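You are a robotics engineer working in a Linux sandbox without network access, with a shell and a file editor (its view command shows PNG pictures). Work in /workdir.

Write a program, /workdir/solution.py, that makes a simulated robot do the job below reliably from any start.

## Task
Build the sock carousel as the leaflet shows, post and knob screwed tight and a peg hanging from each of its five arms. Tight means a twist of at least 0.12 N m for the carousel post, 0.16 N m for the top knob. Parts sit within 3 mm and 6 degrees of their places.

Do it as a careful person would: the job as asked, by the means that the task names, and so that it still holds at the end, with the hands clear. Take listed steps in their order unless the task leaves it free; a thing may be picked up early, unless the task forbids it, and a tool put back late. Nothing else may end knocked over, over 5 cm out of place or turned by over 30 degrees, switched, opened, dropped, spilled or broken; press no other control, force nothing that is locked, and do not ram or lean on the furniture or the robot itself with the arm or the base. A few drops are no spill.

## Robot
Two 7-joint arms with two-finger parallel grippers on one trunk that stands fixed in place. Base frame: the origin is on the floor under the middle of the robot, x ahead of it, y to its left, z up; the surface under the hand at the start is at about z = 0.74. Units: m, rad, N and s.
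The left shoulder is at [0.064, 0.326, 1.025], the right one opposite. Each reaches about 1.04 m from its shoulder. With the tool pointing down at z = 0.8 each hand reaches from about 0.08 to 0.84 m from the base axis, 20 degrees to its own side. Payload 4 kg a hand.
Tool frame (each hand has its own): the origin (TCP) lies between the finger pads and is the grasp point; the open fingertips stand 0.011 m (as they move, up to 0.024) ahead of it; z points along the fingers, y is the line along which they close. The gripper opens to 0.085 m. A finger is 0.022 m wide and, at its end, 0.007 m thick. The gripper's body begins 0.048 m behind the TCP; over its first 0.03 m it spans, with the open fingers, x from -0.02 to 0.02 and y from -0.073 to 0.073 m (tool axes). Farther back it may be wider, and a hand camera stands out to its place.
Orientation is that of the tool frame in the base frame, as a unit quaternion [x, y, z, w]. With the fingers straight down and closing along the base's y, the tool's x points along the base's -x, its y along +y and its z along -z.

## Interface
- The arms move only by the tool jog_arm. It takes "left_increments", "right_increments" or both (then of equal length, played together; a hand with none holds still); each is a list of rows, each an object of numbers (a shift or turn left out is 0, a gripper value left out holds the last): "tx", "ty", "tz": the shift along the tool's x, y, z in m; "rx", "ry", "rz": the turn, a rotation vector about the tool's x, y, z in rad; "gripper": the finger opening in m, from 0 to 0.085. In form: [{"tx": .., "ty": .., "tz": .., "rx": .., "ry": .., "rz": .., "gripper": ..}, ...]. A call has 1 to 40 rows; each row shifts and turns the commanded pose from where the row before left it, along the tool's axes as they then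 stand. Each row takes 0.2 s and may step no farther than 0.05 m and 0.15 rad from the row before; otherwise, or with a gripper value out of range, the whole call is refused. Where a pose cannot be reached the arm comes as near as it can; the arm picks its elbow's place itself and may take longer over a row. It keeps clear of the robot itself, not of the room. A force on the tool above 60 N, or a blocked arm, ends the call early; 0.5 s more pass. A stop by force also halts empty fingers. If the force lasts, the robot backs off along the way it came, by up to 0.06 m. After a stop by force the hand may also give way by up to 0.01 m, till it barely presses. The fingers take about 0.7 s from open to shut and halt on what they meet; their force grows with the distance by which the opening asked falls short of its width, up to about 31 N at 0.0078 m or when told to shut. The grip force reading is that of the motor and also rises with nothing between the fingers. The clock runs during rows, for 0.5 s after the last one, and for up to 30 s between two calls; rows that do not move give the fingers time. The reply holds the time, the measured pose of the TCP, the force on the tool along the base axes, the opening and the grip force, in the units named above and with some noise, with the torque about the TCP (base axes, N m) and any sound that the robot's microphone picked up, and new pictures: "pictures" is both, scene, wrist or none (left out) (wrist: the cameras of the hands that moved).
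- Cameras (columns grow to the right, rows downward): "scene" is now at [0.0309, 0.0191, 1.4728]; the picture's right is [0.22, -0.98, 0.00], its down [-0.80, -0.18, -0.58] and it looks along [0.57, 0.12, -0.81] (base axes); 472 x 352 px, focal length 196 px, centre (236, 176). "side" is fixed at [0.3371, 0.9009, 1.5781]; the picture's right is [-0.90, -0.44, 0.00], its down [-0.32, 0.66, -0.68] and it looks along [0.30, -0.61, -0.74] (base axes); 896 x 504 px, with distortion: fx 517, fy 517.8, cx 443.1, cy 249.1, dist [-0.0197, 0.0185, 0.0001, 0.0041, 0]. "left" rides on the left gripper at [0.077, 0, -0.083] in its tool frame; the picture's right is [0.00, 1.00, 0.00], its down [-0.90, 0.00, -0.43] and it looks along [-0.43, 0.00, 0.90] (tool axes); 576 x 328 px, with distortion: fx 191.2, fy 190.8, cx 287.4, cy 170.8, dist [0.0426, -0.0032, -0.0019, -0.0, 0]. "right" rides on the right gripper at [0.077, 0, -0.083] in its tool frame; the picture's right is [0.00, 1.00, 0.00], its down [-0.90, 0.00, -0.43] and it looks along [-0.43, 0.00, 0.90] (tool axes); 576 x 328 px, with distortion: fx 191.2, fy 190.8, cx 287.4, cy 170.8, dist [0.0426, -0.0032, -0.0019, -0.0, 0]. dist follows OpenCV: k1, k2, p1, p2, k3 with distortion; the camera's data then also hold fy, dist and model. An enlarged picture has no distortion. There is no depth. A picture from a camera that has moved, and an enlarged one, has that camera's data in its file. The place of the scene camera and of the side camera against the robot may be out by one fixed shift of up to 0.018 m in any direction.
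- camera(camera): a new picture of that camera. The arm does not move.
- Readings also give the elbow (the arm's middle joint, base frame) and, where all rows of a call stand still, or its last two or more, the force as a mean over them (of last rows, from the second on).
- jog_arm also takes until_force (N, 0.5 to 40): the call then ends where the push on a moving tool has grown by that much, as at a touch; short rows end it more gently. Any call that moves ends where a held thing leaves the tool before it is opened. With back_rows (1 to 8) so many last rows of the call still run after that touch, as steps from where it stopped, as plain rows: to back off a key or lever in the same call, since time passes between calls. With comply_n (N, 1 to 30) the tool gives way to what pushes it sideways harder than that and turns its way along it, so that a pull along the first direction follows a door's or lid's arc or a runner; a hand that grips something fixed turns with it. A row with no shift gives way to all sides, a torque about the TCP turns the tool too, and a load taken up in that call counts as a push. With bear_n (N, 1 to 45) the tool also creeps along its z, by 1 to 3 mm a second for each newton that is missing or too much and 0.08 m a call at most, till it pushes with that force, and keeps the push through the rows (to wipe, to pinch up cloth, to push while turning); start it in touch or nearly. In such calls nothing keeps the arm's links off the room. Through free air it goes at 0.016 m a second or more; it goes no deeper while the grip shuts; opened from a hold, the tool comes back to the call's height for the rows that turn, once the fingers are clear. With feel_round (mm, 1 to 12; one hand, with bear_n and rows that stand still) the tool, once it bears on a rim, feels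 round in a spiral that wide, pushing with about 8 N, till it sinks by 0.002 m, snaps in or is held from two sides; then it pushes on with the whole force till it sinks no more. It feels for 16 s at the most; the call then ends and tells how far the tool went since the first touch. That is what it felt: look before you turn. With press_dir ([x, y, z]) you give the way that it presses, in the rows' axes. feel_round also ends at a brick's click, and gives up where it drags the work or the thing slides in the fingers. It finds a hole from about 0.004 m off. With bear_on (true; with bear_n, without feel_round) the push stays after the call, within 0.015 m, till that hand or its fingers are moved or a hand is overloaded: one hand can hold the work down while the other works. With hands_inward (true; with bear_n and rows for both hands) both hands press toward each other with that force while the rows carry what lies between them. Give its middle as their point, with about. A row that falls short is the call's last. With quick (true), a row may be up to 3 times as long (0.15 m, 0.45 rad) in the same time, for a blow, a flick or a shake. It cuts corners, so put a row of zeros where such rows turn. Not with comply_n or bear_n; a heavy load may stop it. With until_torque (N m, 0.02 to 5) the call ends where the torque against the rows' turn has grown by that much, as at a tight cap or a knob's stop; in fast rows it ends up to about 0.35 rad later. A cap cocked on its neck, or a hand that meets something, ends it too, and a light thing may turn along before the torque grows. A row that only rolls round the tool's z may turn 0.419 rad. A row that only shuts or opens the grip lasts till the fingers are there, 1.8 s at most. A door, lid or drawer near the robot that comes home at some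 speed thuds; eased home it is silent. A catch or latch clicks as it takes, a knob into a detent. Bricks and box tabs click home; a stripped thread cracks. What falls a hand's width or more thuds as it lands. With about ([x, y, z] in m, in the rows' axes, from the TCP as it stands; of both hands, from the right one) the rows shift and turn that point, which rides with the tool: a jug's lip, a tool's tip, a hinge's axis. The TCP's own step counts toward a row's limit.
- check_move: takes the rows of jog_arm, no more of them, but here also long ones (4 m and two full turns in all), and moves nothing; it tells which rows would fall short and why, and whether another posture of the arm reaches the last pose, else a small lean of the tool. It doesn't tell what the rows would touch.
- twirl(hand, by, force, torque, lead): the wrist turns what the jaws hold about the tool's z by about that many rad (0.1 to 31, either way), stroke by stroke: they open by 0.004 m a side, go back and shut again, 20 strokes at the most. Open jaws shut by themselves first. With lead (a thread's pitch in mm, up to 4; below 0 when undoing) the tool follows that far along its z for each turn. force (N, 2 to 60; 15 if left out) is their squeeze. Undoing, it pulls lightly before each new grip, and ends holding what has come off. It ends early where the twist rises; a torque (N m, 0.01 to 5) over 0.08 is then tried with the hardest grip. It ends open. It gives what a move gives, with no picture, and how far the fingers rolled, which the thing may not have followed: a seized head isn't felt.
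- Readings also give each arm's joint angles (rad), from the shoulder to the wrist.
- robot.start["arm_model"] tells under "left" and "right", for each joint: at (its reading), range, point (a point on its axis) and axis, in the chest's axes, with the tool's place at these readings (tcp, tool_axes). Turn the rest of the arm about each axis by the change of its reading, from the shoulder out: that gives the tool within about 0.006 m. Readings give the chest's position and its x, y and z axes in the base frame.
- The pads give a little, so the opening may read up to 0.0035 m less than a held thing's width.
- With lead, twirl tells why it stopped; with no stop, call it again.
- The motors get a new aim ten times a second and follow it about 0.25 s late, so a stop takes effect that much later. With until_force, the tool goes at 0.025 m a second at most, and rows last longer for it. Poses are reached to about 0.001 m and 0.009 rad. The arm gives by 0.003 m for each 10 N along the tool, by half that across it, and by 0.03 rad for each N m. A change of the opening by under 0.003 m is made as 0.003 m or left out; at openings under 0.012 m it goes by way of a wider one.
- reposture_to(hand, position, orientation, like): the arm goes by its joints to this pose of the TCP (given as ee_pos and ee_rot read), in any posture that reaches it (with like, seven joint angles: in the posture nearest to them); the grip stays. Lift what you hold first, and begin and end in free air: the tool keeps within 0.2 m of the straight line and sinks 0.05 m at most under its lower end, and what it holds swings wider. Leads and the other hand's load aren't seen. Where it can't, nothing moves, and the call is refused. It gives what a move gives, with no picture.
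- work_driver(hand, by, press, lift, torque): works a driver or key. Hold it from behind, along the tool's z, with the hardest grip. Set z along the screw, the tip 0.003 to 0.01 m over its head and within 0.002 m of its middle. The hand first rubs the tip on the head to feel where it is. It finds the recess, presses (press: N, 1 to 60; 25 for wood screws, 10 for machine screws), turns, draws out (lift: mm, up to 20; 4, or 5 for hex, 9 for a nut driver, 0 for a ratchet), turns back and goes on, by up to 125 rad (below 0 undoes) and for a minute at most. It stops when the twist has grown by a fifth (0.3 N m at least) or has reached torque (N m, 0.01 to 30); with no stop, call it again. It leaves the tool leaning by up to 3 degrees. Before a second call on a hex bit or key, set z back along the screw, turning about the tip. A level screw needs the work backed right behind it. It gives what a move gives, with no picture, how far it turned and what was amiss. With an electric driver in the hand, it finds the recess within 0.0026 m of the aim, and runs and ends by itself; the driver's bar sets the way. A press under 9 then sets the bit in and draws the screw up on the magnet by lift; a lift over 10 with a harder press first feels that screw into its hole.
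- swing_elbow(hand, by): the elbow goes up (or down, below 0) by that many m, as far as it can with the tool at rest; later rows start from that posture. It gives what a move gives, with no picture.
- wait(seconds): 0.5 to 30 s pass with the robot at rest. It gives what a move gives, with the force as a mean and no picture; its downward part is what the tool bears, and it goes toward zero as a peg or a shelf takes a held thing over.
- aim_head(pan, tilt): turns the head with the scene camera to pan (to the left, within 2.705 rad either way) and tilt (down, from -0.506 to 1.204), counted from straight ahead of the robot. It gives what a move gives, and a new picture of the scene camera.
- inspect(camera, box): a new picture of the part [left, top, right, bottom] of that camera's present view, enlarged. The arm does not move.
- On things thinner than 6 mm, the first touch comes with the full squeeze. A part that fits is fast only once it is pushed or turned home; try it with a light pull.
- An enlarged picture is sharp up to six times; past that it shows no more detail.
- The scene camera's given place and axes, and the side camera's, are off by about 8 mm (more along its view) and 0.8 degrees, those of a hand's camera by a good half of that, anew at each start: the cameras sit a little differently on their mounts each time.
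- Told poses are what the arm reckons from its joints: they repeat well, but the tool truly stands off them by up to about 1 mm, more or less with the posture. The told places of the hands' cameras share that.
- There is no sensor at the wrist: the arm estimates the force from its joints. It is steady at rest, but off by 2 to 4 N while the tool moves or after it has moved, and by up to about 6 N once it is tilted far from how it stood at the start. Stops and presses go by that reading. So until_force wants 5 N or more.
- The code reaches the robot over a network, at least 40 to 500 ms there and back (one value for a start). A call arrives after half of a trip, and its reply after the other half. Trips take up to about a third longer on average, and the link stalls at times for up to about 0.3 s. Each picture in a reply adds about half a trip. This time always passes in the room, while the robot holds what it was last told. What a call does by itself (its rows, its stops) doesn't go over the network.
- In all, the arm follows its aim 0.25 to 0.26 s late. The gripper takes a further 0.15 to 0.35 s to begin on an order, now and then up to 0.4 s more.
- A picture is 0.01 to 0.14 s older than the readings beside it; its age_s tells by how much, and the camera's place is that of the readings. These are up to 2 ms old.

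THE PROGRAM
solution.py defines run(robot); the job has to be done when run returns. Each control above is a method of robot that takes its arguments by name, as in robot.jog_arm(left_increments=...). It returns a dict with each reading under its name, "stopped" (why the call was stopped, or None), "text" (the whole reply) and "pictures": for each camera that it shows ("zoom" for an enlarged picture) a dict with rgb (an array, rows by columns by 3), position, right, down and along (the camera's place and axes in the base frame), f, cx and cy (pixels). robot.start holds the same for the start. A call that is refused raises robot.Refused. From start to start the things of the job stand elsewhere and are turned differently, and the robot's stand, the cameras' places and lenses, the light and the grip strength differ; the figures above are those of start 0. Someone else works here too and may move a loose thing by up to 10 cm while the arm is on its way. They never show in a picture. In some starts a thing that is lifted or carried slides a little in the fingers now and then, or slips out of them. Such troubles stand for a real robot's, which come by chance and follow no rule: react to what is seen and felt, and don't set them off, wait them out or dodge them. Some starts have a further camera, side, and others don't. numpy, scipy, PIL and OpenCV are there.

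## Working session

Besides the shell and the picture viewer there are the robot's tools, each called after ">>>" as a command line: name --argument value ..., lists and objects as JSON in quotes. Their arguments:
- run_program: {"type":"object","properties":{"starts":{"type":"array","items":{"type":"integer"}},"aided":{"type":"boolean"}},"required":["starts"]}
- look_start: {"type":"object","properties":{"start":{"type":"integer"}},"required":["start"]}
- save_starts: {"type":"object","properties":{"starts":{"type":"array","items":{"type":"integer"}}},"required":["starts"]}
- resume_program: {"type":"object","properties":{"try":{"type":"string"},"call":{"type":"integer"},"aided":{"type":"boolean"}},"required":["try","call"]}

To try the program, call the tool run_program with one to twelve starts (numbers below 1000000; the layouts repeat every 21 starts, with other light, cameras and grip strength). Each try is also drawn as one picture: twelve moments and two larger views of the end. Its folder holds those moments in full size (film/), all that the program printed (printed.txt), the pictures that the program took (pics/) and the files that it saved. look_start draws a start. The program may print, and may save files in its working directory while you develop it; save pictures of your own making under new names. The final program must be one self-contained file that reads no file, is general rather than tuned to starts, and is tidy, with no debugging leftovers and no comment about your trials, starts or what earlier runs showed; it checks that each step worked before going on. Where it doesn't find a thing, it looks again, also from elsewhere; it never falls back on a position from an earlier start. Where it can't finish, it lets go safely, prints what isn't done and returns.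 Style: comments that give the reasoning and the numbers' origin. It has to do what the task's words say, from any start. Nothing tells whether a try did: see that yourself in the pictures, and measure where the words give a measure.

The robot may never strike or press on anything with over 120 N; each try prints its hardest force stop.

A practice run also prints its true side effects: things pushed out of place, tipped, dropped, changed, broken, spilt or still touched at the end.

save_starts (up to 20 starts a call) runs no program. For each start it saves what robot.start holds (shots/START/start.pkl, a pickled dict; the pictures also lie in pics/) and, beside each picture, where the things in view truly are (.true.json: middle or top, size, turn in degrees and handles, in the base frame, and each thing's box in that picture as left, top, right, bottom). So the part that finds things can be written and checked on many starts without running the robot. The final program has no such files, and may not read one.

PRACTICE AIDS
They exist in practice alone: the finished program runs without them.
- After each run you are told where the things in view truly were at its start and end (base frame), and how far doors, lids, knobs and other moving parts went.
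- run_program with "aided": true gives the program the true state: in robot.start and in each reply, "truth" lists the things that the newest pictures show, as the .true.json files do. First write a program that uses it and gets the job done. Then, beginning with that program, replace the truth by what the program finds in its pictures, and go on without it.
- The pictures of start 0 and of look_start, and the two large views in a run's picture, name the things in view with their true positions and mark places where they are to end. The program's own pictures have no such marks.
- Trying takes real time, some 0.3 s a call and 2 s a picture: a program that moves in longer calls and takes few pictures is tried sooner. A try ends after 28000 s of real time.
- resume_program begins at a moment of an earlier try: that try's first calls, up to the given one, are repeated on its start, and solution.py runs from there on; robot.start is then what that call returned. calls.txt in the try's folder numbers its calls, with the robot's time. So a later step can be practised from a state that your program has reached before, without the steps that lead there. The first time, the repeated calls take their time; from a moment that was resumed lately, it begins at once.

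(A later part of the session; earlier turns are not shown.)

```bash
cd /workdir; cat src/70_looking.py src/80_handling.py src/90_job.py
```

```text
# ---------------------------------------------------------------- moving about and looking

# Tool x, tool z and outward tilt of three views that overlap and cover one side of the table.
SURVEY = ((0.47, 1.12, 0.0), (0.55, 1.12, 0.25), (0.62, 1.14, 0.5))
SURVEY_SHIFTS = (0.0, -0.13, 0.1)  # sideways, for a second and a third look
# Views for calibration: the target's place in the tool frame, the tool's roll, and its tilt. Pure rolls
# at two distances give the tool's axis in the picture; the others give scale and turn about that axis.
CALIBRATION = [((0, 0, 0.19), -1.7, 0), ((0, 0, 0.085), -1.7, 0), ((0, 0, 0.085), 0, 0), ((0, 0, 0.085), 1.7, 0),
               ((0, 0, 0.19), 1.7, 0), ((0, 0, 0.19), 0, 0), ((0.03, 0.07, 0.1), 0, 0), ((0.03, -0.07, 0.1), 0, 0),
               ((0.02, 0, 0.11), 0, 0.4), ((0.05, 0, 0.11), 0, -0.3)]


class Explorer:
    """Takes the hands about, and keeps the world up to date with their cameras."""

    def __init__(self, robot):
        self.robot, self.world = robot, World()
        self.hands = [Hand(robot, name) for name in ("left", "right")]
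        self.planner = Planner(self.world, self.hands)

    def travel(self, hand, *run):
        for pose, joints in self.planner.road(hand, *run):
            hand.barred.append(pose)
            hand.go(pose, joints)
            hand.barred.pop()

    def park(self, hand):
        if hand.pose.gap(hand.home)[0] > 0.02:
            self.travel(hand, hand.home)

    def work_with(self, hand):
        for other in self.hands:
            if other is not hand:
                self.park(other)

    def look_at(self, point, radius, distance=0.2, roll=0.0):
        """A picture of what lies round a point, from above; if it can be, with the nearest hand and as asked."""
        hands, points = sorted(self.hands, key=lambda hand: np.linalg.norm(hand.pose.p - point)), self.world.obstacles()
        for yaw, farther, hand, tilt in itertools.product((roll, 0), (0, 0.08, 0.16), hands, (0, 0.2, 0.4, 0.6, -0.2)):
            outward = heading(point - hand.chain.shoulder)
            R = tool_facing(outward + yaw, tilt, outward)
            # 30 mm toward the camera's side lies the middle of what the fingers leave free.
            pose = Pose(point - R @ [0.03, 0, distance + farther], R)
            if hand.chain.solve(pose) is not None and self.planner.clearance(pose, hand.opening, points, hand.load) > 0.02:
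                self.work_with(hand)
                self.travel(hand, pose)
                return hand.photo(point, radius)
        raise Trouble("neither hand can get a view")

    def survey_views(self, shift=0.0):
        views = []
        for hand in self.hands:
            self.work_with(hand)
            for x, z, tilt in SURVEY:
                self.travel(hand, Pose([x, (0.27 + shift) * hand.chain.side, z], tool_facing(0, tilt)))
                # The part of the picture that the fingers leave free.
                views.append(hand.zoom(np.tile(hand.frame_size, 2) * [0.195, 0, 0.805, 0.61]))
        return views

    def get_bearings(self):
        """Finds the leaflet and the foot, calibrates the cameras, and then finds all the rest."""
        for hand in self.hands:
            hand.go(hand.home, hand.chain.solve(hand.home))
        views = []
        for shift in SURVEY_SHIFTS:
            views += self.survey_views(shift)
            self.world.take_stock(views, ("wood", "teal", "orange"))
            if self.world.stand and self.world.built:
                break
        for hand in reversed(self.hands):
            self.calibrate(hand)
        self.world = self.planner.world = World()
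        self.world.take_stock(views)
        if not self.world.built:
            raise Trouble("the foot is not to be found")

    def seek(self, kind, near=None):
        """Looks for the missing parts of a kind: first where one was lost, then all over, up to three times."""
        world = self.world
        if near is not None:
            world.observe(self.look_at(np.r_[near[:2], TABLE], 0.2))
        for shift in SURVEY_SHIFTS:
            if world.missing(kind):
                world.take_stock(self.survey_views(shift))
            if world.missing(kind):
                world.tumbled.add(kind)

    def calibration_poses(self, hand, target):
        outward, points = heading(target.middle - hand.chain.shoulder), self.world.obstacles()
        poses = [Pose(target.middle - R @ place, R) for place, roll, tilt in CALIBRATION
                 for R in [tool_facing(outward + roll, tilt, outward)]]
        return [pose for pose in poses if hand.chain.solve(pose) is not None
                and self.planner.clearance(pose, hand.opening, points) > 0.02]

    def calibrate(self, hand):
        """Finds how a camera truly sits on its hand, from views of one small part from many sides."""
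        self.work_with(hand)
        handy = hand.chain.shoulder * [1, 0.5, 1] + [0.45, 0, 0]
        targets = [(t, self.calibration_poses(hand, t)) for t in self.world.loose
                   if t.kind in (HUB, DISC, KNOB, PEG) and t.rest != "in the rack"]
        targets.sort(key=lambda entry: 0.15 * (entry[0].kind in (KNOB, PEG)) - 0.1 * len(entry[1]) - 0.3 * entry[0].score
                     + np.linalg.norm((entry[0].middle - handy)[:2]))
        for target, poses in targets[:3]:
            sightings, pose, misses = [], target.pose, np.zeros(0)
            for where in poses:
                self.travel(hand, where)
                doubt = 8 if len(sightings) > 2 else 20
                view = hand.photo(pose(target.shape.middle), target.shape.radius + doubt * MM)
                seen = search(view, target.shape, pose, (doubt, doubt, 6, 1, 1, 8 * (target.kind in (HUB, PEG))))
                if seen.support > 0.45:
                    sightings.append((view.tool, view.camera.pose.inv()(seen.pose(target.shape.middle))))
                    hand.lens, middle, misses = fit_lens(hand.mount, sightings, target.middle)
                    pose = seen.pose.shifted(middle - seen.pose(target.shape.middle))
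            if np.count_nonzero(misses < 1 * MM) >= 7:
                return
            hand.lens = hand.mount
        raise Trouble(f"the {hand.name} camera could not be calibrated")

# ---------------------------------------------------------------- handling

TOUCH = 7.0  # N; the force reading wanders by up to 4 N while the tool moves
SEATED = 3 * MM  # heights are known to about 1.5 mm each from the camera and from the arm
# Where to aim when a part does not go in. The narrowest mouth, the knob's, takes it from about 0.8 mm off,
# which rings of six round the seen place cover without a gap. At no offset, it is looked at afresh.
PECKS = [0 * UP] + [r * MM * about_z(np.radians(first + a))[:, 0] for r, first in (
    (0, 0), (1.2, 0), (0, 0), (2.1, 30), (2.4, 0)) for a in ((0, 180, 60, 240, 120, 300) if r else (0,))]


class Handler(Explorer):
    """Picks things up and puts them in their seats, looking again before each contact."""

    attempt = None  # the move that is under way

    def approach(self, move):
        """Brings the hand before its thing and looks; gives the move as it has to be made now, if there is one."""
        for _ in range(4):
            hand, thing, self.attempt = move.hand, move.thing, move
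            pose = thing.pose @ move.grasp
            self.work_with(hand)
            hand.set_fingers(move.opening)
            self.travel(hand, backed(pose, LOOK_BACK), pose, pose.shifted(move.way_out[-1]))
            self.world.observe(hand.photo(thing.middle, thing.shape.radius + 0.035))
            seen = [t for t in self.world.lying(thing.kind)
                    if t.score > FAIR and np.linalg.norm(t.middle - thing.middle) < 0.04]
            if not seen:
                self.world.forget(thing)
                self.seek(thing.kind, thing.middle)
                return None
            move = move.again(min(seen, key=lambda t: np.linalg.norm(t.middle - thing.middle)))
            if not move:
                return None
            distance, angle = hand.pose.gap(backed(move.thing.pose @ move.grasp, LOOK_BACK))
            if move.hand is hand and distance < 0.04 and angle < 0.4:
                return move
        raise Trouble(f"the {thing.kind.name} looks different from every side")

    def pinch(self, hand, pose, width, opening):
        """Goes in along the fingers and shuts them; tells whether they hold something of that width, else draws back."""
        if abs(hand.opening - opening) > 2 * MM:
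            hand.set_fingers(opening)
        if hand.pose.gap(backed(pose, LOOK_BACK))[0] > 8 * MM or hand.pose.gap(pose)[1] > 0.1:
            hand.settle(backed(pose, LOOK_BACK))
        hand.settle(backed(pose, 0.03))
        stopped = hand.jog(pose, step=5 * MM, until_force=10)["stopped"]
        if not stopped or hand.pose.gap(pose)[0] < 2 * MM:
            hand.set_fingers(0)
        if hand.grips(width):
            return True
        hand.set_fingers(opening)
        hand.jog(backed(hand.pose, LOOK_BACK))
        return False

    def pick(self, move):
        hand, thing = move.hand, move.thing
        pose = thing.pose @ move.grasp
        gripped = self.pinch(hand, pose, move.width, move.opening)
        self.world.forget(thing)
        if not gripped:
            # It may never have been what it seemed, so it is looked for afresh.
            self.seek(thing.kind, thing.middle)
            if self.world.missing(thing.kind):
                self.world.lose(thing)
            raise Trouble(f"the fingers did not get round the {thing.kind.name}")
        # The pads centre the thing between them; along them it stays where it lay.
        held = hand.pose.inv() @ thing.pose
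        hand.load, hand.load_width = Thing(thing.kind, move.grasp.inv(), thing.rest), move.width
        hand.load.pose.p[::2] = held.p[::2]
        hand.origin = pose.shifted(move.way_out[-1] - LIFT * UP)
        hand.jog(*[pose.shifted(shift) for shift in move.way_out], step=0.012)

    def measure_load(self, hand, seat, close_up=None):
        """Finds how a part sits in the fingers, where it may have slid or swung, and whether it can still be seated."""
        held, axes, planned = hand.held, hand.pose.R, hand.load.pose
        view = hand.photo(held.pose(held.shape.hull), 12 * MM)
        # Where a peg showed only its head, it is not known which way its flat tail faces, nor does it matter.
        unknown = held.kind is PEG and not PEG.rests[hand.load.rest].period
        firm, spin = max(((search(view, held.shape, held.pose @ spin, (1.5, 0.8, 1, 0.8, 1.5, 0.8), axes), spin)
                          for k in range(8 if unknown else 1) for spin in [Pose(R=about_z(k * np.pi / 8))]),
                         key=lambda pair: pair[0].evidence)
        # One that sits as planned has a support of 0.65 or more. One that does not has gone the way of its weight.
        guesses = [held.pose] + [held.pose.turned(turn(swing * axes[:, 1]), hand.pose.p).shifted(-slide * UP)
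                                 for swing in (-0.45, 0, 0.45) for slide in (4 * MM, 14 * MM) if firm.support < 0.65]
        slid = max((search(view, held.shape, guess @ spin, (9, 1, 9, 1, 16, 2), axes) for guess in guesses),
                   key=lambda seen: seen.evidence)
        seen = slid if slid.support > firm.support + 0.08 and slid.evidence > firm.evidence else firm
        if seen.support < 0.45:
            raise Trouble(f"the {held.kind.name} cannot be made out in the fingers")
        if close_up:
            seen = fit([view, close_up], held.shape, seen.pose, (1, 0.6, 0.6, 0.6, 1, 0.6), axes, 1.5 * MM)
        hand.load.pose = view.tool.inv() @ seen.pose @ spin.inv()
        distance, angle = planned.gap(hand.load.pose)
        if (distance > 4 * MM or angle > 0.08) and not self.planner.can_seat(hand, seat):
            raise Trouble(f"the {held.kind.name} has slid too far in the fingers")

    def present(self, hand, seat):
        """Holds a part near its seat and finds both in one picture, so that the camera's errors cancel."""
        self.travel(hand, *self.planner.outlook(hand, seat))
        nose, host = hand.load.kind.nose, seat.host
        view = hand.photo((seat.pose(nose) + seat.depth * UP + hand.held.pose(nose)) / 2, 0.04)
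        self.measure_load(hand, seat, view)
        view.held = [hand.held]
        seen = self.world.sight(view, host)
        if seen.support < 0.3:
            raise Trouble(f"the {host.kind.name} is not where it was")
        self.world.follow(host, seen.pose)

    def lower(self, hand, seat, offset=0 * UP):
        """Lowers the held part toward its seat until it touches; gives how far above the seat it stopped."""
        goal = (seat.pose @ Pose(offset)) @ hand.load.pose.inv()
        entry = goal.shifted((seat.depth + HOVER) * UP)
        if hand.pose.gap(entry)[0] > 8 * MM:
            hand.jog(entry.shifted(max(hand.pose.p[2] - entry.p[2], 0) * UP))
        hand.settle(entry)
        hand.jog(goal.shifted(-SEATED * UP), step=2 * MM, until_force=TOUCH)
        return hand.pose.p[2] - goal.p[2]

    def push(self, hand, above):
        """Bears down on the held part, giving way sideways, while it sinks; gives how far above its seat it ends."""
        seated = hand.pose.p[2] - above
        for _ in range(8):
            before = hand.pose.p[2]
            hand.play([{"tz": 0.0}] * 8, bear_n=10, comply_n=4, press_dir=(-hand.pose.R[2]).tolist())
            if hand.pose.p[2] > before - 1.5 * MM or hand.pose.p[2] < seated - 2 * SEATED:
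                break
        # The arm is left aiming deeper than it stands, and would dive when the fingers open.
        hand.settle(hand.pose)
        return hand.pose.p[2] - seated

    def insert(self, hand, seat):
        """Gets the held part into its seat, as far as that goes without turning."""
        for offset in PECKS:
            if not offset.any():
                self.present(hand, seat)
            above = self.lower(hand, seat, offset)
            if above > seat.depth + SEATED / 2:
                # Nothing stands that high, so the part hangs lower in the fingers than it seems to.
                hand.load.pose = hand.pose.inv() @ hand.held.pose.shifted((seat.depth - above) * UP)
                above = seat.depth
            elif seat.thread + SEATED / 2 < above < seat.depth - (SEATED if seat.depth > 0.02 else 0):
                # It may have caught the edge of the opening, or rub on its way down.
                above = self.push(hand, above)
            if above < -2 * SEATED:
                raise Trouble(f"the {hand.load.kind.name} has given way in the fingers")
            # A part that is stuck more than half way in is held askew. Let go, it rights itself.
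            if above < (seat.thread + seat.depth) / 2:
                return
            hand.jog(hand.pose.shifted((seat.depth + HOVER + 2 * MM - above) * UP), step=4 * MM, until_force=20)
        raise Trouble(f"the {hand.load.kind.name} does not go into its seat")

    def release(self, hand):
        hand.load = None
        if hand.opening < hand.load_width + 5 * MM:
            hand.set_fingers(hand.load_width + 10 * MM)
        hand.jog(backed(hand.pose, RETREAT), step=0.01)

    def set_down(self, hand, seat):
        """Lays the held part on the table, to be taken again."""
        kind, entry = hand.load.kind, (seat.pose @ hand.load.pose.inv()).shifted(HOVER * UP)
        self.travel(hand, entry.shifted(0.015 * UP), entry)
        self.measure_load(hand, seat)
        self.lower(hand, seat)
        self.release(hand)
        self.world.loose.append(seat.filled(kind))

    def carry(self, move):
        """Picks a thing up and, unless it is bound for the carousel, lays it down; gives the move that was made."""
        move = self.approach(move)
        if move:
            self.attempt = move
            self.pick(move)
            if not move.seat.host:
                self.set_down(move.hand, move.seat)
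        return move

    def free_up(self, thing):
        """Pushes a thing that no pinch can get at into the open, if there is a way to."""
        nudge = self.planner.nudge(thing)
        if nudge:
            hand, pose, shift = nudge
            self.work_with(hand)
            hand.set_fingers(0)
            self.travel(hand, backed(pose, LOOK_BACK), pose, pose.shifted(shift))
            hand.jog(pose, pose.shifted(shift), step=5 * MM, until_force=10)
            hand.jog(backed(hand.pose, RETREAT))
            self.world.forget(thing)
            self.world.tumbled.add(thing.kind)
            self.seek(thing.kind, thing.middle + shift)

    def empty(self, hand):
        """After a setback: puts back what the fingers still hold, and looks where the part has come to lie."""
        if hand.grips(hand.load_width):
            hand.jog(hand.pose.shifted(0.02 * UP), step=5 * MM, until_force=20)
            self.travel(hand, hand.origin.shifted(LIFT * UP), hand.origin)
            hand.jog(hand.origin, step=4 * MM, until_force=TOUCH)
            lost = hand.held
            self.release(hand)
        else:
            lost, hand.load = hand.held, None
            hand.set_fingers(hand.load_width + 0.02)
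        self.world.lose(lost)
        self.robot.wait(seconds=3)
        self.seek(lost.kind, lost.middle)

# ---------------------------------------------------------------- the job

PITCH = 1.25 * MM  # both threads are M8
TIGHT = 0.3  # N m; about twice what is asked, and less than the 0.5 at which the fingers slip
ROLLS = (0, 1.3, -1.3)  # of the tool, for looks from three sides


class Builder(Handler):
    setbacks = 0  # in a row

    def seats(self, kind):
        """The free seats for a kind of part; a round one may go on any way round."""
        mounted = self.world.mounted

        def round_seats(host, x, z, depth, thread=0.0, drop=0.0):
            return [Seat(host, Pose([x, 0, z * MM], about_z(a)), depth * MM - drop, thread=thread * MM, drop=drop)
                    for a in np.arange(12) * np.pi / 6]

        if kind is POST:
            seats = round_seats(mounted(FOOT)[0], 0, 28.5, 13.5, 5)
        elif kind is ARM:
            seats = [Seat(mounted(HUB)[0], Pose(R=about_z(k * FIFTH)) @ Pose([SOCKET_RADIUS, 0, 25 * MM]), 18 * MM)
                     for k in range(5)]
        elif kind is PEG:
            seats = [seat for arm in mounted(ARM) for seat in round_seats(arm, EYE_RADIUS, 12, 56, drop=DROP)]
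        else:
            seats = round_seats(mounted(POST)[0], 0, *{HUB: (125, 59), DISC: (162, 22), KNOB: (172, 12, 7)}[kind])
        return [seat for seat in seats if all(seat.pose.gap(t.pose)[0] > 0.015 for t in mounted(kind))]

    def plan(self, kind):
        """The next move: a part straight to its seat, or into a handier lie, or a neighbour out of its way."""
        if not self.world.lying(kind):
            self.seek(kind)
        things, seats = self.world.lying(kind), self.seats(kind)
        if not things:
            raise Trouble(f"no loose {kind.name} is to be found")
        for moves in zip(*[self.planner.ways(thing, seats) for thing in things]):
            if any(moves):
                return min(filter(None, moves), key=lambda move: move.cost)
        for neighbour in self.parts_near(np.vstack([thing.skin for thing in things]), 0.06):
            move = neighbour not in things and self.planner.aside(neighbour)
            if move:
                return move
        # From afar, one way of lying may pass for another, so it is first looked at more closely.
        thing = things[self.setbacks % len(things)]
        self.world.observe(self.look_at(thing.middle, thing.shape.radius + 0.04, 0.12, ROLLS[self.setbacks % 3]))
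        if thing in self.world.loose:
            self.free_up(thing)
        raise Trouble(f"no {kind.name} can be taken as it lies")

    def parts_near(self, points, distance):
        """The loose parts within that distance of the points, the nearest first."""
        gaps = {t: t.distance(points).min() for t in self.world.loose if t.kind in ORDER}
        return sorted((t for t in gaps if gaps[t] < distance), key=gaps.get)

    def make_room(self):
        """Moves the parts that the growing carousel would shut in, and brings the foot within reach."""
        planner = self.planner
        for thing in self.parts_near(planner.finished().skin, 0.25):
            if thing.kind not in (POST, HUB) and thing in self.world.loose and not planner.stays_in_reach(thing):
                move = planner.aside(thing)
                if move:
                    self.carry(move)
        if planner.upright_shift().any():
            self.drag_foot(planner.upright_shift())

    def drag_foot(self, shift):
        """The foot is too heavy to lift by its stud, but it slides."""
        foot = self.world.built[0]
        for thing in self.parts_near(foot.skin + shift, 5 * MM):
            move = self.planner.aside(thing)
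            if not (move and self.carry(move)):
                raise Trouble(f"the {thing.kind.name} is in the foot's way")
        if self.unconfirmed([foot]):
            raise Trouble("the foot is not where it was")
        move = self.planner.best_move(foot, [Seat(None, foot.pose.shifted(shift))], [shift])
        if not move:
            raise Trouble("the foot is out of reach")
        hand, pose = move.hand, foot.pose @ move.grasp
        self.work_with(hand)
        self.travel(hand, backed(pose, LOOK_BACK), pose, pose.shifted(shift))
        if not self.pinch(hand, pose, move.width, move.opening):
            raise Trouble("the fingers did not get round the foot's stud")
        hand.jog(pose.shifted(shift), step=3 * MM, until_force=30)
        foot.pose = foot.pose.shifted((hand.pose.p - pose.p) * [1, 1, 0])
        hand.settle(hand.pose)
        hand.set_fingers(move.opening)
        hand.jog(backed(hand.pose, LOOK_BACK))
        if self.unconfirmed([foot]) or self.planner.upright_shift().any():
            raise Trouble("the foot is not yet within reach")

    def screw(self, hand, seat, grasp):
        """Turns the part that stands on its thread until it is tight, and ends with the fingers open."""
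        start, rolled = hand.held.pose @ grasp, 0.0
        # If the part has slid in the fingers, the hand is not on its axis.
        hand.load = None
        hand.set_fingers(hand.load_width + 10 * MM)
        hand.settle(start)
        # Slipping fingers roll on without the thread, so a few more calls of two turns are allowed than it takes.
        for _ in range(int(seat.thread / PITCH / 2) + 4):
            reply = hand.read(self.robot.twirl(hand=hand.name, by=4 * np.pi, force=20, torque=TIGHT, lead=PITCH / MM))
            rolled += reply["fingers rolled"]
            if reply["stopped"] and "twist" not in reply["stopped"]:
                break
            # A rub may stop one call; only a tight thread stops a new one at once.
            if reply["stopped"] and reply["fingers rolled"] < 0.5:
                return rolled * PITCH / (2 * np.pi) > seat.thread / 2
            sunk = min(rolled * PITCH / (2 * np.pi), seat.thread)
            hand.settle(Pose(start.p - sunk * UP, hand.pose.R))
        return False

    def unconfirmed(self, parts):
        """Looks at mounted parts from above, from up to three sides; gives those not seen in their places."""
        for roll in ROLLS:
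            if parts:
                middle = np.mean([t.middle for t in parts], axis=0)
                radius = max(np.linalg.norm(t.middle - middle) + t.shape.radius for t in parts) + 0.015
                view = self.look_at(middle, radius, 0.1 + radius, roll)
                parts = [t for t in parts if not self.world.confirm(view, t)]
        return parts

    def review(self, parts):
        """A part that is not seen in its place, and turns up on the table, has to be mounted again."""
        world = self.world
        for part in self.unconfirmed(parts):
            world.built.remove(part)
            world.doubted = [part]
            world.tumbled.add(part.kind)
            self.seek(part.kind, part.middle)
            world.doubted = []
            if world.missing(part.kind):
                print(f"The {part.kind.name} was felt to go home, but cannot be made out in the pictures.")
                world.built.append(part)

    def relocate(self):
        """Looks at the whole carousel from above: the foot may have been moved, and the hub turned."""
        foot = self.world.built[0]
        view = self.look_at(foot.middle, 0.2, 0.35)
        if not self.world.confirm(view, foot):
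            self.world.follow(foot, (self.world.find_foot([view]) or foot).pose)
        self.world.follow_spin(view)

    def mount(self, kind):
        if kind is POST:
            self.make_room()
        move = self.carry(self.plan(kind))
        if not (move and move.seat.host):
            return
        hand, seat = move.hand, move.seat
        self.insert(hand, seat)
        part = seat.filled(kind)
        self.world.built.append(part)
        if seat.thread and not self.screw(hand, seat, move.grasp):
            print(f"The {kind.name} may not be tight.")
        self.release(hand)
        if kind is KNOB:
            # As it tightens, it may take the hub round with it.
            self.relocate()
        # The knob fixes the arms, and after the last peg everything that shows is checked once more.
        self.review([part] + self.world.mounted(ARM) * (kind is KNOB) if self.to_do() else
                    [t for t in self.world.built if t.kind in (ARM, KNOB, PEG)])

    def to_do(self):
        return [kind for k, kind in enumerate(ORDER) if len(self.world.mounted(kind)) <= ORDER[:k].count(kind)]

    def persist(self, step):
        """Takes a step; after a setback, frees the hands and tries it again."""
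        for setbacks in range(6):
            self.setbacks = setbacks
            try:
                for hand in self.hands:
                    if hand.load:
                        self.empty(hand)
                if setbacks and self.world.built:
                    self.relocate()
                return step()
            except Trouble as trouble:
                print(f"Setback: {trouble}.")
                if self.attempt:
                    self.planner.failed.append((self.attempt.hand, self.attempt.thing.pose @ self.attempt.grasp))
                    self.attempt = None
        raise Trouble("too many setbacks in a row")

    def build(self):
        self.persist(self.get_bearings)
        # Besides the moves to the seats, a part may need two to turn it and one to free it.
        for _ in range(4 * len(ORDER)):
            if self.to_do():
                self.persist(lambda: self.mount(self.to_do()[0]))

    def withdraw(self):
        for hand in self.hands:
            for step in [self.empty] * bool(hand.load) + [self.park]:
                try:
                    step(hand)
                except Trouble as trouble:
                    print(f"Setback: {trouble}.")


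def run(robot):
    builder = Builder(robot)
    try:
        builder.build()
    except Trouble:
        print("Giving up.")
    builder.withdraw()
    left = builder.to_do()
    print(f"Not mounted: {', '.join(kind.name for kind in left)}." if left else "The carousel is built.")
```

```bash
cd /workdir; cat src/60_planning.py
```

```text
# ---------------------------------------------------------------- planning
# A move takes one thing in one grasp from where it lies to a seat. All grasps and seats are first
# ranked by what the arms can reach with ease; only the best are then checked against the obstacles.

ROOM = 30 * MM  # a gap that is as good as any wider one
LOOK_BACK, LIFT, RETREAT = 0.1, 0.08, 0.06  # before a grasp, after it, and after letting go
HOVER = 4 * MM  # above the first touch, for an arm and a camera that are good to about a millimetre each
# How the pads cover the pinched point, best first: how far their tips reach past it, and how far it lies from
# their middle line. A flat thing can be taken aslant only by the pads' lower corners.
HOLDS = [(overlap * MM, aside * MM)
         for overlap, aside in ((14, 0), (11, 0), (8, 0), (6, 0), (4.5, 0), (3, 0), (4.5, 7), (3, 7))]
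LEAST_OVERLAP, MOST_ASIDE = HOLDS[-1]
MAX_TILT = np.radians(92)  # from the side at most, never from below
UPRIGHT_REACH = 0.65  # from the shoulder, with the tool pointing down over the knob and the elbow still bent
HANDY = np.array([0.5, 0.0])  # the middle of the table, which both hands reach with ease
DROP = 9 * MM  # a part is let go this far above its place where the fingers reach below it, as under a peg's head

Move = namedtuple("Move", "hand thing grasp width opening way_out seat cost again")


class Seat:
    """Where a part is to go: its place on a host (or its rest on the table), and how deep it enters from above.

    thread is how much of that depth takes turning, for which the tool has to stand along the axis;
    drop is how far above its place the part is let go, where the fingers reach below it.
    """

    def __init__(self, host, place, depth=0.0, rest=None, thread=0.0, drop=0.0):
        self.host, self.place, self.depth, self.rest, self.thread, self.drop = host, place, depth, rest, thread, drop
        # Costs are in the measure that a tilt of the tool by one radian costs 0.8.
        self.cost = 1.0 if drop else 0.0

    @property
    def pose(self):
        return (self.host.pose @ self.place if self.host else self.place).shifted(self.drop * UP)

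    def filled(self, kind):
        return Thing(kind, self.pose.shifted(-self.drop * UP), self.rest, 0.5)


@functools.cache
def grasps(kind):
    """Every pinch with every way in, 10 degrees apart: points, tool axes, widths and costs, in the part's frame."""
    found = []
    for pinch in kind.pinches:
        first = -UP if abs(pinch.across[2]) < 0.5 else np.array([1.0, 0, 0])
        first = unit(first - (first @ pinch.across) * pinch.across)
        for z in turn(np.outer(np.radians(np.arange(0, 360, 10)), pinch.across)) @ first:
            axes = np.column_stack([np.cross(pinch.across, z), pinch.across, z])
            # The end that goes in first should point to the camera's side of the fingers.
            blind = (kind.nose - pinch.point) @ axes[:, 0] < -8 * MM
            # A part that comes close to the lens fills the picture, and cannot be measured in it.
            looming = kind.shape.distance(pinch.point + [axes @ [0.077, 0, -0.1]])[0] < 0.055
            found.append((pinch.point, axes, pinch.width, pinch.cost + 0.4 * blind + 1.5 * looming))
    return [np.array(column) for column in zip(*found)]


def closes_level(R):
    """On the table the fingers have to close about along it, or one would have to get under the thing."""
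    return np.abs(R[..., 2, 1]) < 0.45


def compass(count):
    """So many level directions, evenly spread."""
    return turn(np.outer(np.arange(count) * 2 * np.pi / count, UP))[:, :, 0]


def ranked(costs):
    """The indices of the finite costs, the lowest first."""
    return zip(*np.unravel_index(np.argsort(costs, axis=None)[:np.isfinite(costs).sum()], costs.shape))


def behind_camera(R):
    """The level direction away from the camera's side, in which a held part moves out of its view."""
    return -unit(np.cross(R[..., 1], -UP))


class Planner:
    def __init__(self, world, hands):
        self.world, self.hands = world, hands
        self.failed = []  # the hand and its pose at the pick, for each move that ended in a setback

    @staticmethod
    def gap(shape, pose, points):
        """The least distance of a shape from these points, up to ROOM."""
        local = pose.inv()(points)
        near = ((local > shape.hull.min(axis=0) - ROOM) & (local < shape.hull.max(axis=0) + ROOM)).all(axis=1)
        return shape.distance(local[near]).min(initial=ROOM)

    @staticmethod
    def bodies(pose, opening, load=None):
        """The shapes that go with a tool pose, each with its own pose."""
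        return [(gripper_shapes(round(opening / MM))[1], pose)] + ([(load.shape, pose @ load.pose)] if load else [])

    def height(self, pose, opening, load=None):
        return min(where(shape.hull)[:, 2].min() for shape, where in self.bodies(pose, opening, load)) - TABLE

    def clearance(self, pose, opening, points, load=None):
        return min(self.height(pose, opening, load),
                   *[self.gap(shape, where, points) for shape, where in self.bodies(pose, opening, load)])

    @staticmethod
    def forearm_clear(hand, joints, points):
        elbow, wrist = hand.chain.forward(joints)[1][[3, 5]]
        tall = points[points[:, 2] > min(elbow[2], wrist[2]) - 0.08]
        share = np.clip((tall - elbow) @ (wrist - elbow) / np.sum((wrist - elbow) ** 2), 0, 1)
        # The links are 46 mm in radius; the elbow's place is only roughly known beforehand.
        return (np.linalg.norm(elbow + np.outer(share, wrist - elbow) - tall, axis=1) > 0.075).all()

    def road_clear(self, hand, start, end, points, margin):
        """Whether the arm can go from posture to posture with all joints turning evenly."""
        road = np.linspace(start, end, int(np.abs(np.subtract(end, start)).max() / 0.04) + 3)
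        tools = [hand.chain.forward(joints)[0] for joints in road]
        ends = [(tool.p, self.clearance(tool, hand.opening, points, hand.load)) for tool in (tools[0], tools[-1])]
        # Things may have been moved since they were seen, so the road also stays above the tallest of them.
        floor = min(0.08, *[self.height(tool, hand.opening, hand.load) for tool in (tools[0], tools[-1])]) - 0.01
        for joints, tool in zip(road[1:], tools[1:]):
            needed = min(margin, *[min(0.6 * gap, gap - MM) + 7 * margin * np.linalg.norm(tool.p - p)
                                   for p, gap in ends])
            if (self.height(tool, hand.opening, hand.load) < floor or not self.forearm_clear(hand, joints, points)
                    or self.clearance(tool, hand.opening, points, hand.load) < needed):
                return False
        return True

    def escapes(self, hand, pose):
        """Runs of stops that lead from a pose toward free air: away from the carousel or back, and then up."""
        def first_within_reach(poses):
            return next(([(p, tuple(q))] for p in poses for q in [hand.chain.solve(p)] if q is not None), [])

        inward = unit((hand.chain.shoulder - pose.p) * [1, 1, 0])
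        away = [pose.shifted(0.05 * unit((pose.p - foot.pose.p) * [1, 1, 0])) for foot in self.world.built[:1]]
        for step in [pose, backed(pose, 0.05), backed(pose, 0.12)] + away:
            first = [] if step is pose else first_within_reach([step])
            yield first
            # The carousel reaches up to 0.97. At full stretch the hand can rise only if it is drawn in as well,
            # and close to the trunk only if it turns its fingers down.
            for top, axes in itertools.product((1.07, 1.14), (step.R, least_turn(step.R[:, 2], -UP) @ step.R)):
                stops = first_within_reach(Pose(step.p + max(top - step.p[2], 0.03) * UP + pull * inward, axes)
                                           for pull in (0, 0.03, 0.06, 0.12))
                if stops and (axes is step.R or step is pose):
                    yield first + stops

    def road(self, hand, *run):
        """The stops on a free way to the first of these poses, in a posture from which the others can follow."""
        last = hand.chain.solve(*run)
        if last is None:
            raise Trouble(f"the {hand.name} arm cannot reach that far")
        start, goal = (hand.pose, tuple(hand.joints)), (run[0], tuple(last))
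        home = (hand.home, tuple(hand.chain.solve(hand.home)))
        roads = [[start] + out + via + into[::-1] + [goal] for out, via, into in itertools.product(
            self.escapes(hand, hand.pose), ([], [home]), self.escapes(hand, run[0]))]
        roads.sort(key=lambda road: (np.abs(np.diff([q for _, q in road], axis=0)).max(axis=1) + 0.5).sum() + 10 * sum(
            pose.gap(barred)[0] < 0.03 for pose, _ in road for barred in hand.barred))
        points = self.world.obstacles()
        clear = functools.cache(lambda a, b, margin: self.road_clear(hand, a, b, points, margin))
        for margin in (20 * MM, 8 * MM, 2 * MM):
            for road in roads:
                if all(clear(a, b, margin) for (_, a), (_, b) in zip(road, road[1:])):
                    return [(pose, np.array(joints)) for pose, joints in road[1:]]
        raise Trouble(f"there is no free way for the {hand.name} arm")

    def way_out(self, thing):
        """The shifts that free a lying thing: straight up, or first out from under something."""
        points = self.world.obstacles([thing])
        # It may touch its neighbours as it lies, and a measured gap may be off by a millimetre or two.
        least = min(self.gap(thing.shape, thing.pose, points), 2 * MM) - 1.5 * MM
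        lift = LIFT + max(thing.skin[:, 2].min() - TABLE, 0.05 * (thing.rest == "in the rack"))
        ways = [[lift * UP]] + [[6 * MM * UP, 6 * MM * UP + side, lift * UP + side]
                                for far in (0.02, 0.04, 0.07, 0.1) for side in far * compass(12)]
        for way in ways:
            shifts = np.vstack([np.linspace(a, b, int(np.linalg.norm(b - a) / (6 * MM)) + 2)
                                for a, b in zip([0 * UP] + way, way)])
            if all(self.gap(thing.shape, thing.pose.shifted(shift), points) > least for shift in shifts):
                return way
        return None

    def opening_at(self, thing, grasp, width, way_out, margin):
        """How wide the fingers can be as they go in for this grasp; None if there is no room for it."""
        pose, others = thing.pose @ grasp, self.world.obstacles([thing])
        if self.height(pose, width) < 1.5 * MM or any(self.gap(*self.bodies(pose.shifted(shift), width)[0], others)
                                                      < margin for shift in [0 * UP, 0.3 * way_out[0], *way_out]):
            return None
        points = np.vstack([others, thing.skin])
        for spare in (22 * MM, 12 * MM, 8 * MM):
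            opening = min(width + spare, 0.085)
            if self.height(pose, opening) > 1.5 * MM and all(
                    self.gap(*self.bodies(backed(pose, back), opening)[0], points) > margin + 0.08 * back
                    for back in np.linspace(0, LOOK_BACK, 4)):
                return opening
        return None

    def fits_seat(self, seat, grasp, width, points):
        """Whether the hand can lower a part into its seat, open, and draw back."""
        pose = seat.pose @ grasp
        steps = [(pose, width), (pose.shifted((seat.depth + HOVER) * UP), width)] + [
            (backed(pose, back), width + 10 * MM) for back in np.linspace(0, RETREAT, 3)]
        # A spot on the table is of use only if the hand can come down to it past the carousel.
        shaft = [pose.shifted(height * UP) for height in np.arange(0.04, 0.21, 0.03)] if seat.rest else []
        return (all(self.clearance(where, opening, points) > 1.5 * MM for where, opening in steps)
                and all(self.clearance(where, width, points) > 12 * MM for where in shaft))

    def can_seat(self, hand, seat):
        """Whether a part can be seated as it now sits in the fingers."""
        grasp = hand.load.pose.inv()
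        pose = seat.pose @ grasp
        return (self.fits_seat(seat, grasp, hand.load_width, self.world.obstacles())
                and hand.chain.solve(pose.shifted((seat.depth + HOVER) * UP), pose) is not None)

    def reach(self, kind, poses, allowed, run):
        """The cost, by hand, pose and grasp, of holding a part at these poses; infinite where it cannot be done.

        allowed sifts the tool's axes; run gives the places round each grasp that the tool has to reach.
        """
        points, axes, widths, _ = grasps(kind)
        R = np.array([pose.R @ axes for pose in poses])
        tips = np.array([pose(points) for pose in poses]) + LEAST_OVERLAP * R[..., 2]
        p = tips - fingertip(widths)[:, None] * R[..., 2]
        tilt = np.arccos(np.clip(-R[..., 2, 2], -1, 1))
        free = allowed(R) & (tilt < MAX_TILT)
        corners = gripper_shapes(round(widths.min() / MM))[1].hull - fingertip(widths.min()) * UP
        lowest = tips[free][:, 2] + (R[free][:, 2] @ corners.T).min(axis=1)
        free[free] = lowest + MOST_ASIDE * np.abs(R[free][:, 2, 0]) > TABLE
        costs = np.full((len(self.hands),) + free.shape, np.inf)
        if free.any():
            places = np.stack(run(p[free], R[free]), axis=1)
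            for cost, hand in zip(costs, self.hands):
                ease = hand.chain.ease(places, np.repeat(R[free][:, None], places.shape[1], axis=1))[0]
                cost[free] = ease + 0.8 * tilt[free] ** 2
        return costs

    def pick_costs(self, kind, poses, lift=LIFT * UP):
        return grasps(kind)[3] + self.reach(kind, poses, closes_level, lambda p, R: [p - LOOK_BACK * R[..., 2], p, p + lift])

    def seat_costs(self, kind, seats, picks):
        """As pick_costs, for the grasps that some pick offers; the seats are all of one sort."""
        offered, sort = np.isfinite(picks).any(axis=(0, 1)), seats[0]

        def allowed(R):
            along_axis, exact = R[..., 2, 2] < -np.cos(0.03), grasps(kind)[3] < MAKESHIFT
            return offered & (along_axis if sort.thread else exact if sort.host else closes_level(R))

        def run(p, R):
            entry = p + (sort.depth + HOVER) * UP
            # At full stretch it will do to draw back upward by half the usual way.
            return [entry + 0.02 * (UP + behind_camera(R)), p - 5 * MM * UP, p - RETREAT * R[..., 2] * [1, 1, 0.5]]

        return self.reach(kind, [seat.pose for seat in seats], allowed, run) + [[seat.cost] for seat in seats]

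    def best_move(self, thing, seats, way_out=None, margin=2.5 * MM):
        """The easiest move of a thing to one of these seats."""
        way_out = way_out or self.way_out(thing)
        if way_out is None:
            return None
        points, axes, widths, _ = grasps(thing.kind)
        picks = self.pick_costs(thing.kind, [thing.pose], way_out[-1])
        R = thing.pose.R @ axes
        for costs, hand in zip(picks, self.hands):
            # A hand that is already there, and turned the right way, is preferred.
            way = np.linalg.norm(thing.pose(points) - (LOOK_BACK + 0.012) * R[..., 2] - hand.pose.p, axis=1)
            costs += 0.3 * np.minimum(way / 0.1, 1) + 0.1 * np.linalg.norm(R - hand.pose.R, axis=(1, 2))
            for pose in [pose for other, pose in self.failed if other is hand]:
                alike = np.linalg.norm(R - pose.R, axis=(1, 2)) < 0.45
                costs += 0.7 * alike * (np.linalg.norm(thing.pose(points) - pose.p, axis=1) < 0.04)
        ranks = picks + self.seat_costs(thing.kind, seats, picks)

        def grasp(g, overlap, aside):
            return Pose(points[g] + axes[g] @ [aside * np.sign(R[g, 2, 0]), 0, overlap - fingertip(widths[g])], axes[g])

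        opening_at = functools.cache(lambda g, hold: self.opening_at(thing, grasp(g, *hold), widths[g], way_out, margin))
        others, best, tries = self.world.obstacles([thing]), None, 0
        for h, s, g in ranked(ranks):
            if tries > 2500 or best and ranks[h, s, g] > best.cost:
                break
            for hold in HOLDS:
                cost = ranks[h, s, g] + 0.5 * (LEAST_OVERLAP / hold[0]) ** 2 + 0.5 * hold[1] / MOST_ASIDE
                if best and cost > best.cost - 0.02 or not opening_at(g, hold):
                    continue
                hand, held, tries = self.hands[h], grasp(g, *hold), tries + 1
                if self.fits_seat(seats[s], held, widths[g], others):
                    cost += 0.3 * (opening_at(g, hold) < widths[g] + 10 * MM)
                    start, end = thing.pose @ held, seats[s].pose @ held
                    postures = (hand.chain.solve(start, backed(start, LOOK_BACK), start.shifted(way_out[-1])),
                                hand.chain.solve(end, end.shifted((seats[s].depth + 0.02) * UP)))
                    if (not best or cost < best.cost) and all(
                            q is not None and self.forearm_clear(hand, q, others) for q in postures):
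                        best = Move(hand, thing, held, widths[g], opening_at(g, hold), way_out, seats[s], cost,
                                    lambda seen: self.best_move(seen, seats, margin=margin))
                    break
        return best

    def free_seats(self, thing, rests, count=12):
        """Spots on the table with room round them, the handiest first: at each, the ways a thing can lie there."""
        tree = KDTree(np.vstack([self.world.obstacles([thing]), self.finished().skin])[:, :2])
        spots = np.array(list(itertools.product(np.arange(0.36, 0.67, 0.02), np.arange(-0.36, 0.37, 0.02))))
        # A tilted gripper needs about 0.1 m.
        merit = (3 * np.minimum(tree.query(spots)[0], 0.1) - 0.5 * np.linalg.norm(spots - HANDY, axis=1)
                 - 0.15 * np.linalg.norm(spots - thing.middle[:2], axis=1))
        found = []
        while np.isfinite(merit.max()) and len(found) < count:
            spot = spots[merit.argmax()]
            merit[np.linalg.norm(spots - spot, axis=1) < 0.09] = -np.inf
            placed = [Thing.lying(thing.kind, rest, spot, yaw) for rest in rests for yaw in np.arange(12) * np.pi / 6]
            seats = [Seat(None, t.pose, rest=t.rest, drop=drop)
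                     for t in placed if tree.query(t.skin[::3, :2])[0].min() > ROOM
                     for drop in (0, DROP) if not (drop and t.rest == "on end")]
            found += [seats] * bool(seats)
        return found

    def move_from(self, thing, stop, seats, more=()):
        """The move to these seats that there would be if the thing lay at that stop, and more stood on the table."""
        later = copy.copy(self.world)
        later.forget(thing)
        later.built = later.built + list(more)
        return Planner(later, self.hands).best_move(stop.filled(thing.kind), seats)

    def regrasp(self, thing, rests, seats):
        """The move that lays a thing down on one of these rests, such that it can go on to one of the seats."""
        kind, moves = thing.kind, []
        for stops in self.free_seats(thing, rests):
            picks = self.pick_costs(kind, [stop.filled(kind).pose for stop in stops])
            onward = (picks + self.seat_costs(kind, seats, picks).min(axis=1, keepdims=True)).min(axis=(0, 2))
            for stop, cost in zip(stops, onward):
                stop.cost += cost
            move = self.best_move(thing, stops)
            # So far the onward move is only known to be within reach, not to be free.
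            if move and self.move_from(thing, move.seat, seats):
                moves.append(move)
            if len(moves) == 2:
                break
        return min(moves, key=lambda move: move.cost, default=None)

    def ways(self, thing, seats):
        """Ever longer ways to a seat, each given by its first move, or None."""
        turns, stops = thing.kind.rests[thing.rest].turns, thing.kind.stops
        yield self.best_move(thing, seats)
        yield self.regrasp(thing, stops(max(turns - 1, 0)), seats)
        # Else it is turned one step nearer to upright, if need be from a handier place.
        nearer = sum(self.free_seats(thing, stops(turns - 1), 3), [])
        yield self.best_move(thing, nearer) if nearer else None
        yield self.regrasp(thing, [thing.rest], nearer) if nearer else None

    def upright_shift(self):
        """How the foot has to move for a hand to stand upright over the knob; 7 mm or less can be left."""
        foot = self.world.built[0].pose.p
        way = min(((hand.chain.shoulder - foot) * [1, 1, 0] for hand in self.hands), key=np.linalg.norm)
        excess = np.linalg.norm(way) - UPRIGHT_REACH
        return unit(way) * excess * (excess > 7 * MM)

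    def finished(self):
        return Thing(FINISHED, self.world.built[0].pose.shifted(self.upright_shift()))

    def stays_in_reach(self, thing, stop=None):
        """Whether a thing could still be lifted from its place, or from that stop, once the carousel stands."""
        stop = stop or Seat(None, thing.pose, rest=thing.rest)
        return self.move_from(thing, stop, [stop], [self.finished()]) is not None

    def aside(self, thing):
        """The move that takes a thing out of the way."""
        for stops in self.free_seats(thing, thing.kind.stops(thing.kind.rests[thing.rest].turns)):
            move = self.best_move(thing, stops)
            if move and self.stays_in_reach(thing, move.seat):
                return move
        return None

    def strokes(self, thing):
        """The pushes that a thing has room for: where on the table each starts, its shift, and its cost."""
        skin, tree = thing.skin, KDTree(self.world.obstacles([thing])[:, :2])
        near = [t for t in self.world.things([thing]) if t.distance(skin).min() < 0.12]

        def gap(points):
            return min([t.distance(points).min() for t in near], default=ROOM)

        # Pushed in the middle, it goes about straight; pushed near one end, it swings round the other.
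        along = (skin - thing.middle) @ np.linalg.svd(skin - skin.mean(axis=0), full_matrices=False)[2][0]
        spots = [(thing.middle, 1 + 0 * along)] + [(skin[end > 0.9].mean(axis=0), end) for sign in (1, -1)
                                                   for end in [ramp(sign * along, -along.max(), along.max())]]
        least = min(gap(skin), 2 * MM) - 1.5 * MM
        for (spot, shares), way in itertools.product(spots, compass(24)):
            # The fingertips are 22 mm wide.
            behind = ((skin - spot)[np.abs((skin - spot) @ np.cross(UP, way)) < 12 * MM] @ way).min() - 18 * MM
            for steps in range(1, 12):
                moved = skin + np.outer(shares, 0.01 * steps * way)
                if gap(moved) < least:
                    break
                if steps in (5, 8, 11):
                    room = np.minimum(tree.query(moved[:, :2])[0], 0.1).mean()
                    yield (np.r_[(spot + behind * way)[:2], TABLE], 0.01 * steps * way,
                           4 * np.linalg.norm(moved.mean(axis=0)[:2] - HANDY) - 30 * room)

    def nudge(self, thing):
        """How the shut fingers can push a thing into the open: the hand, its pose behind the thing, and its shift."""
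        shut, everything, others = gripper_shapes(0)[1], self.world.obstacles(), self.world.obstacles([thing])
        R = np.array([tool_facing(heading(way) + roll, tilt, heading(way)) for tilt in (0, 0.3, 0.6, 0.75, 0.9, 1.05)
                      for way in compass(24) for roll in np.arange(4 if tilt else 1) * np.pi / 2])
        # From a point on the table to the TCP, with the gripper 3 mm above it; the tips must be what is lowest.
        offsets = np.c_[-fingertip(0) * R[:, :2, 2], 3 * MM - (R[:, 2] @ shut.hull.T).min(axis=1)]
        low = offsets[:, 2] + fingertip(0) * R[:, 2, 2] < 16 * MM
        R, offsets = R[low], offsets[low]
        for start, shift, _ in sorted(self.strokes(thing), key=lambda stroke: stroke[2]):
            p = start + offsets
            stops = [p - LOOK_BACK * R[..., 2], p, p + shift, p + shift - RETREAT * R[..., 2]]
            run = np.stack(stops, axis=1), np.stack([R] * len(stops), axis=1)
            costs = np.array([hand.chain.ease(*run)[0] + R[:, 2, 2] for hand in self.hands])
            for h, k in ranked(costs):
                hand, pose = self.hands[h], Pose(p[k], R[k])
                stroke = [pose.shifted(share * shift) for share in np.linspace(0, 1, 6)]
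                if (all(self.gap(shut, backed(pose, back), everything) > 2 * MM + 0.08 * back
                        for back in np.linspace(0, LOOK_BACK, 4))
                        and all(self.gap(shut, where, others) > 2 * MM for where in stroke + [backed(stroke[-1], RETREAT)])
                        and all(self.forearm_clear(hand, hand.chain.solve(where), others) for where in stroke[::5])):
                    return hand, pose, shift
        return None

    def outlook(self, hand, seat):
        """A pose near a seat from which the camera sees its mouth past the fingers and what they hold."""
        entry = (seat.pose @ hand.load.pose.inv()).shifted((seat.depth + HOVER) * UP)
        mouth = circle_marks(seat.pose(hand.load.kind.nose) + seat.depth * UP, 14 * MM)[0]
        points, back, side = self.world.obstacles(), behind_camera(entry.R), entry.R[:, 1]
        options = []
        for up, behind, aside in itertools.product((0.015, 0.03, 0.05), (0, 0.015, 0.03, 0.05), (0, 0.03, -0.03)):
            pose = entry.shifted(up * UP + behind * back + aside * side)
            eye = pose(hand.lens.p)
            hidden = np.any([shape.hides(where.inv()(mouth), where.inv()(eye), 2 * MM) for shape, where in (
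                (gripper_shapes(round(hand.opening / MM))[0], pose), (hand.load.shape, pose @ hand.load.pose))], axis=0)
            options.append((hidden.mean() + 3 * pose.gap(entry)[0], pose))
        for _, pose in sorted(options, key=lambda option: option[0]):
            if (self.clearance(pose, hand.opening, points, hand.load) > 12 * MM
                    and hand.chain.solve(pose, entry) is not None):
                return pose, entry
        raise Trouble(f"the {hand.name} hand cannot get over the seat")
```

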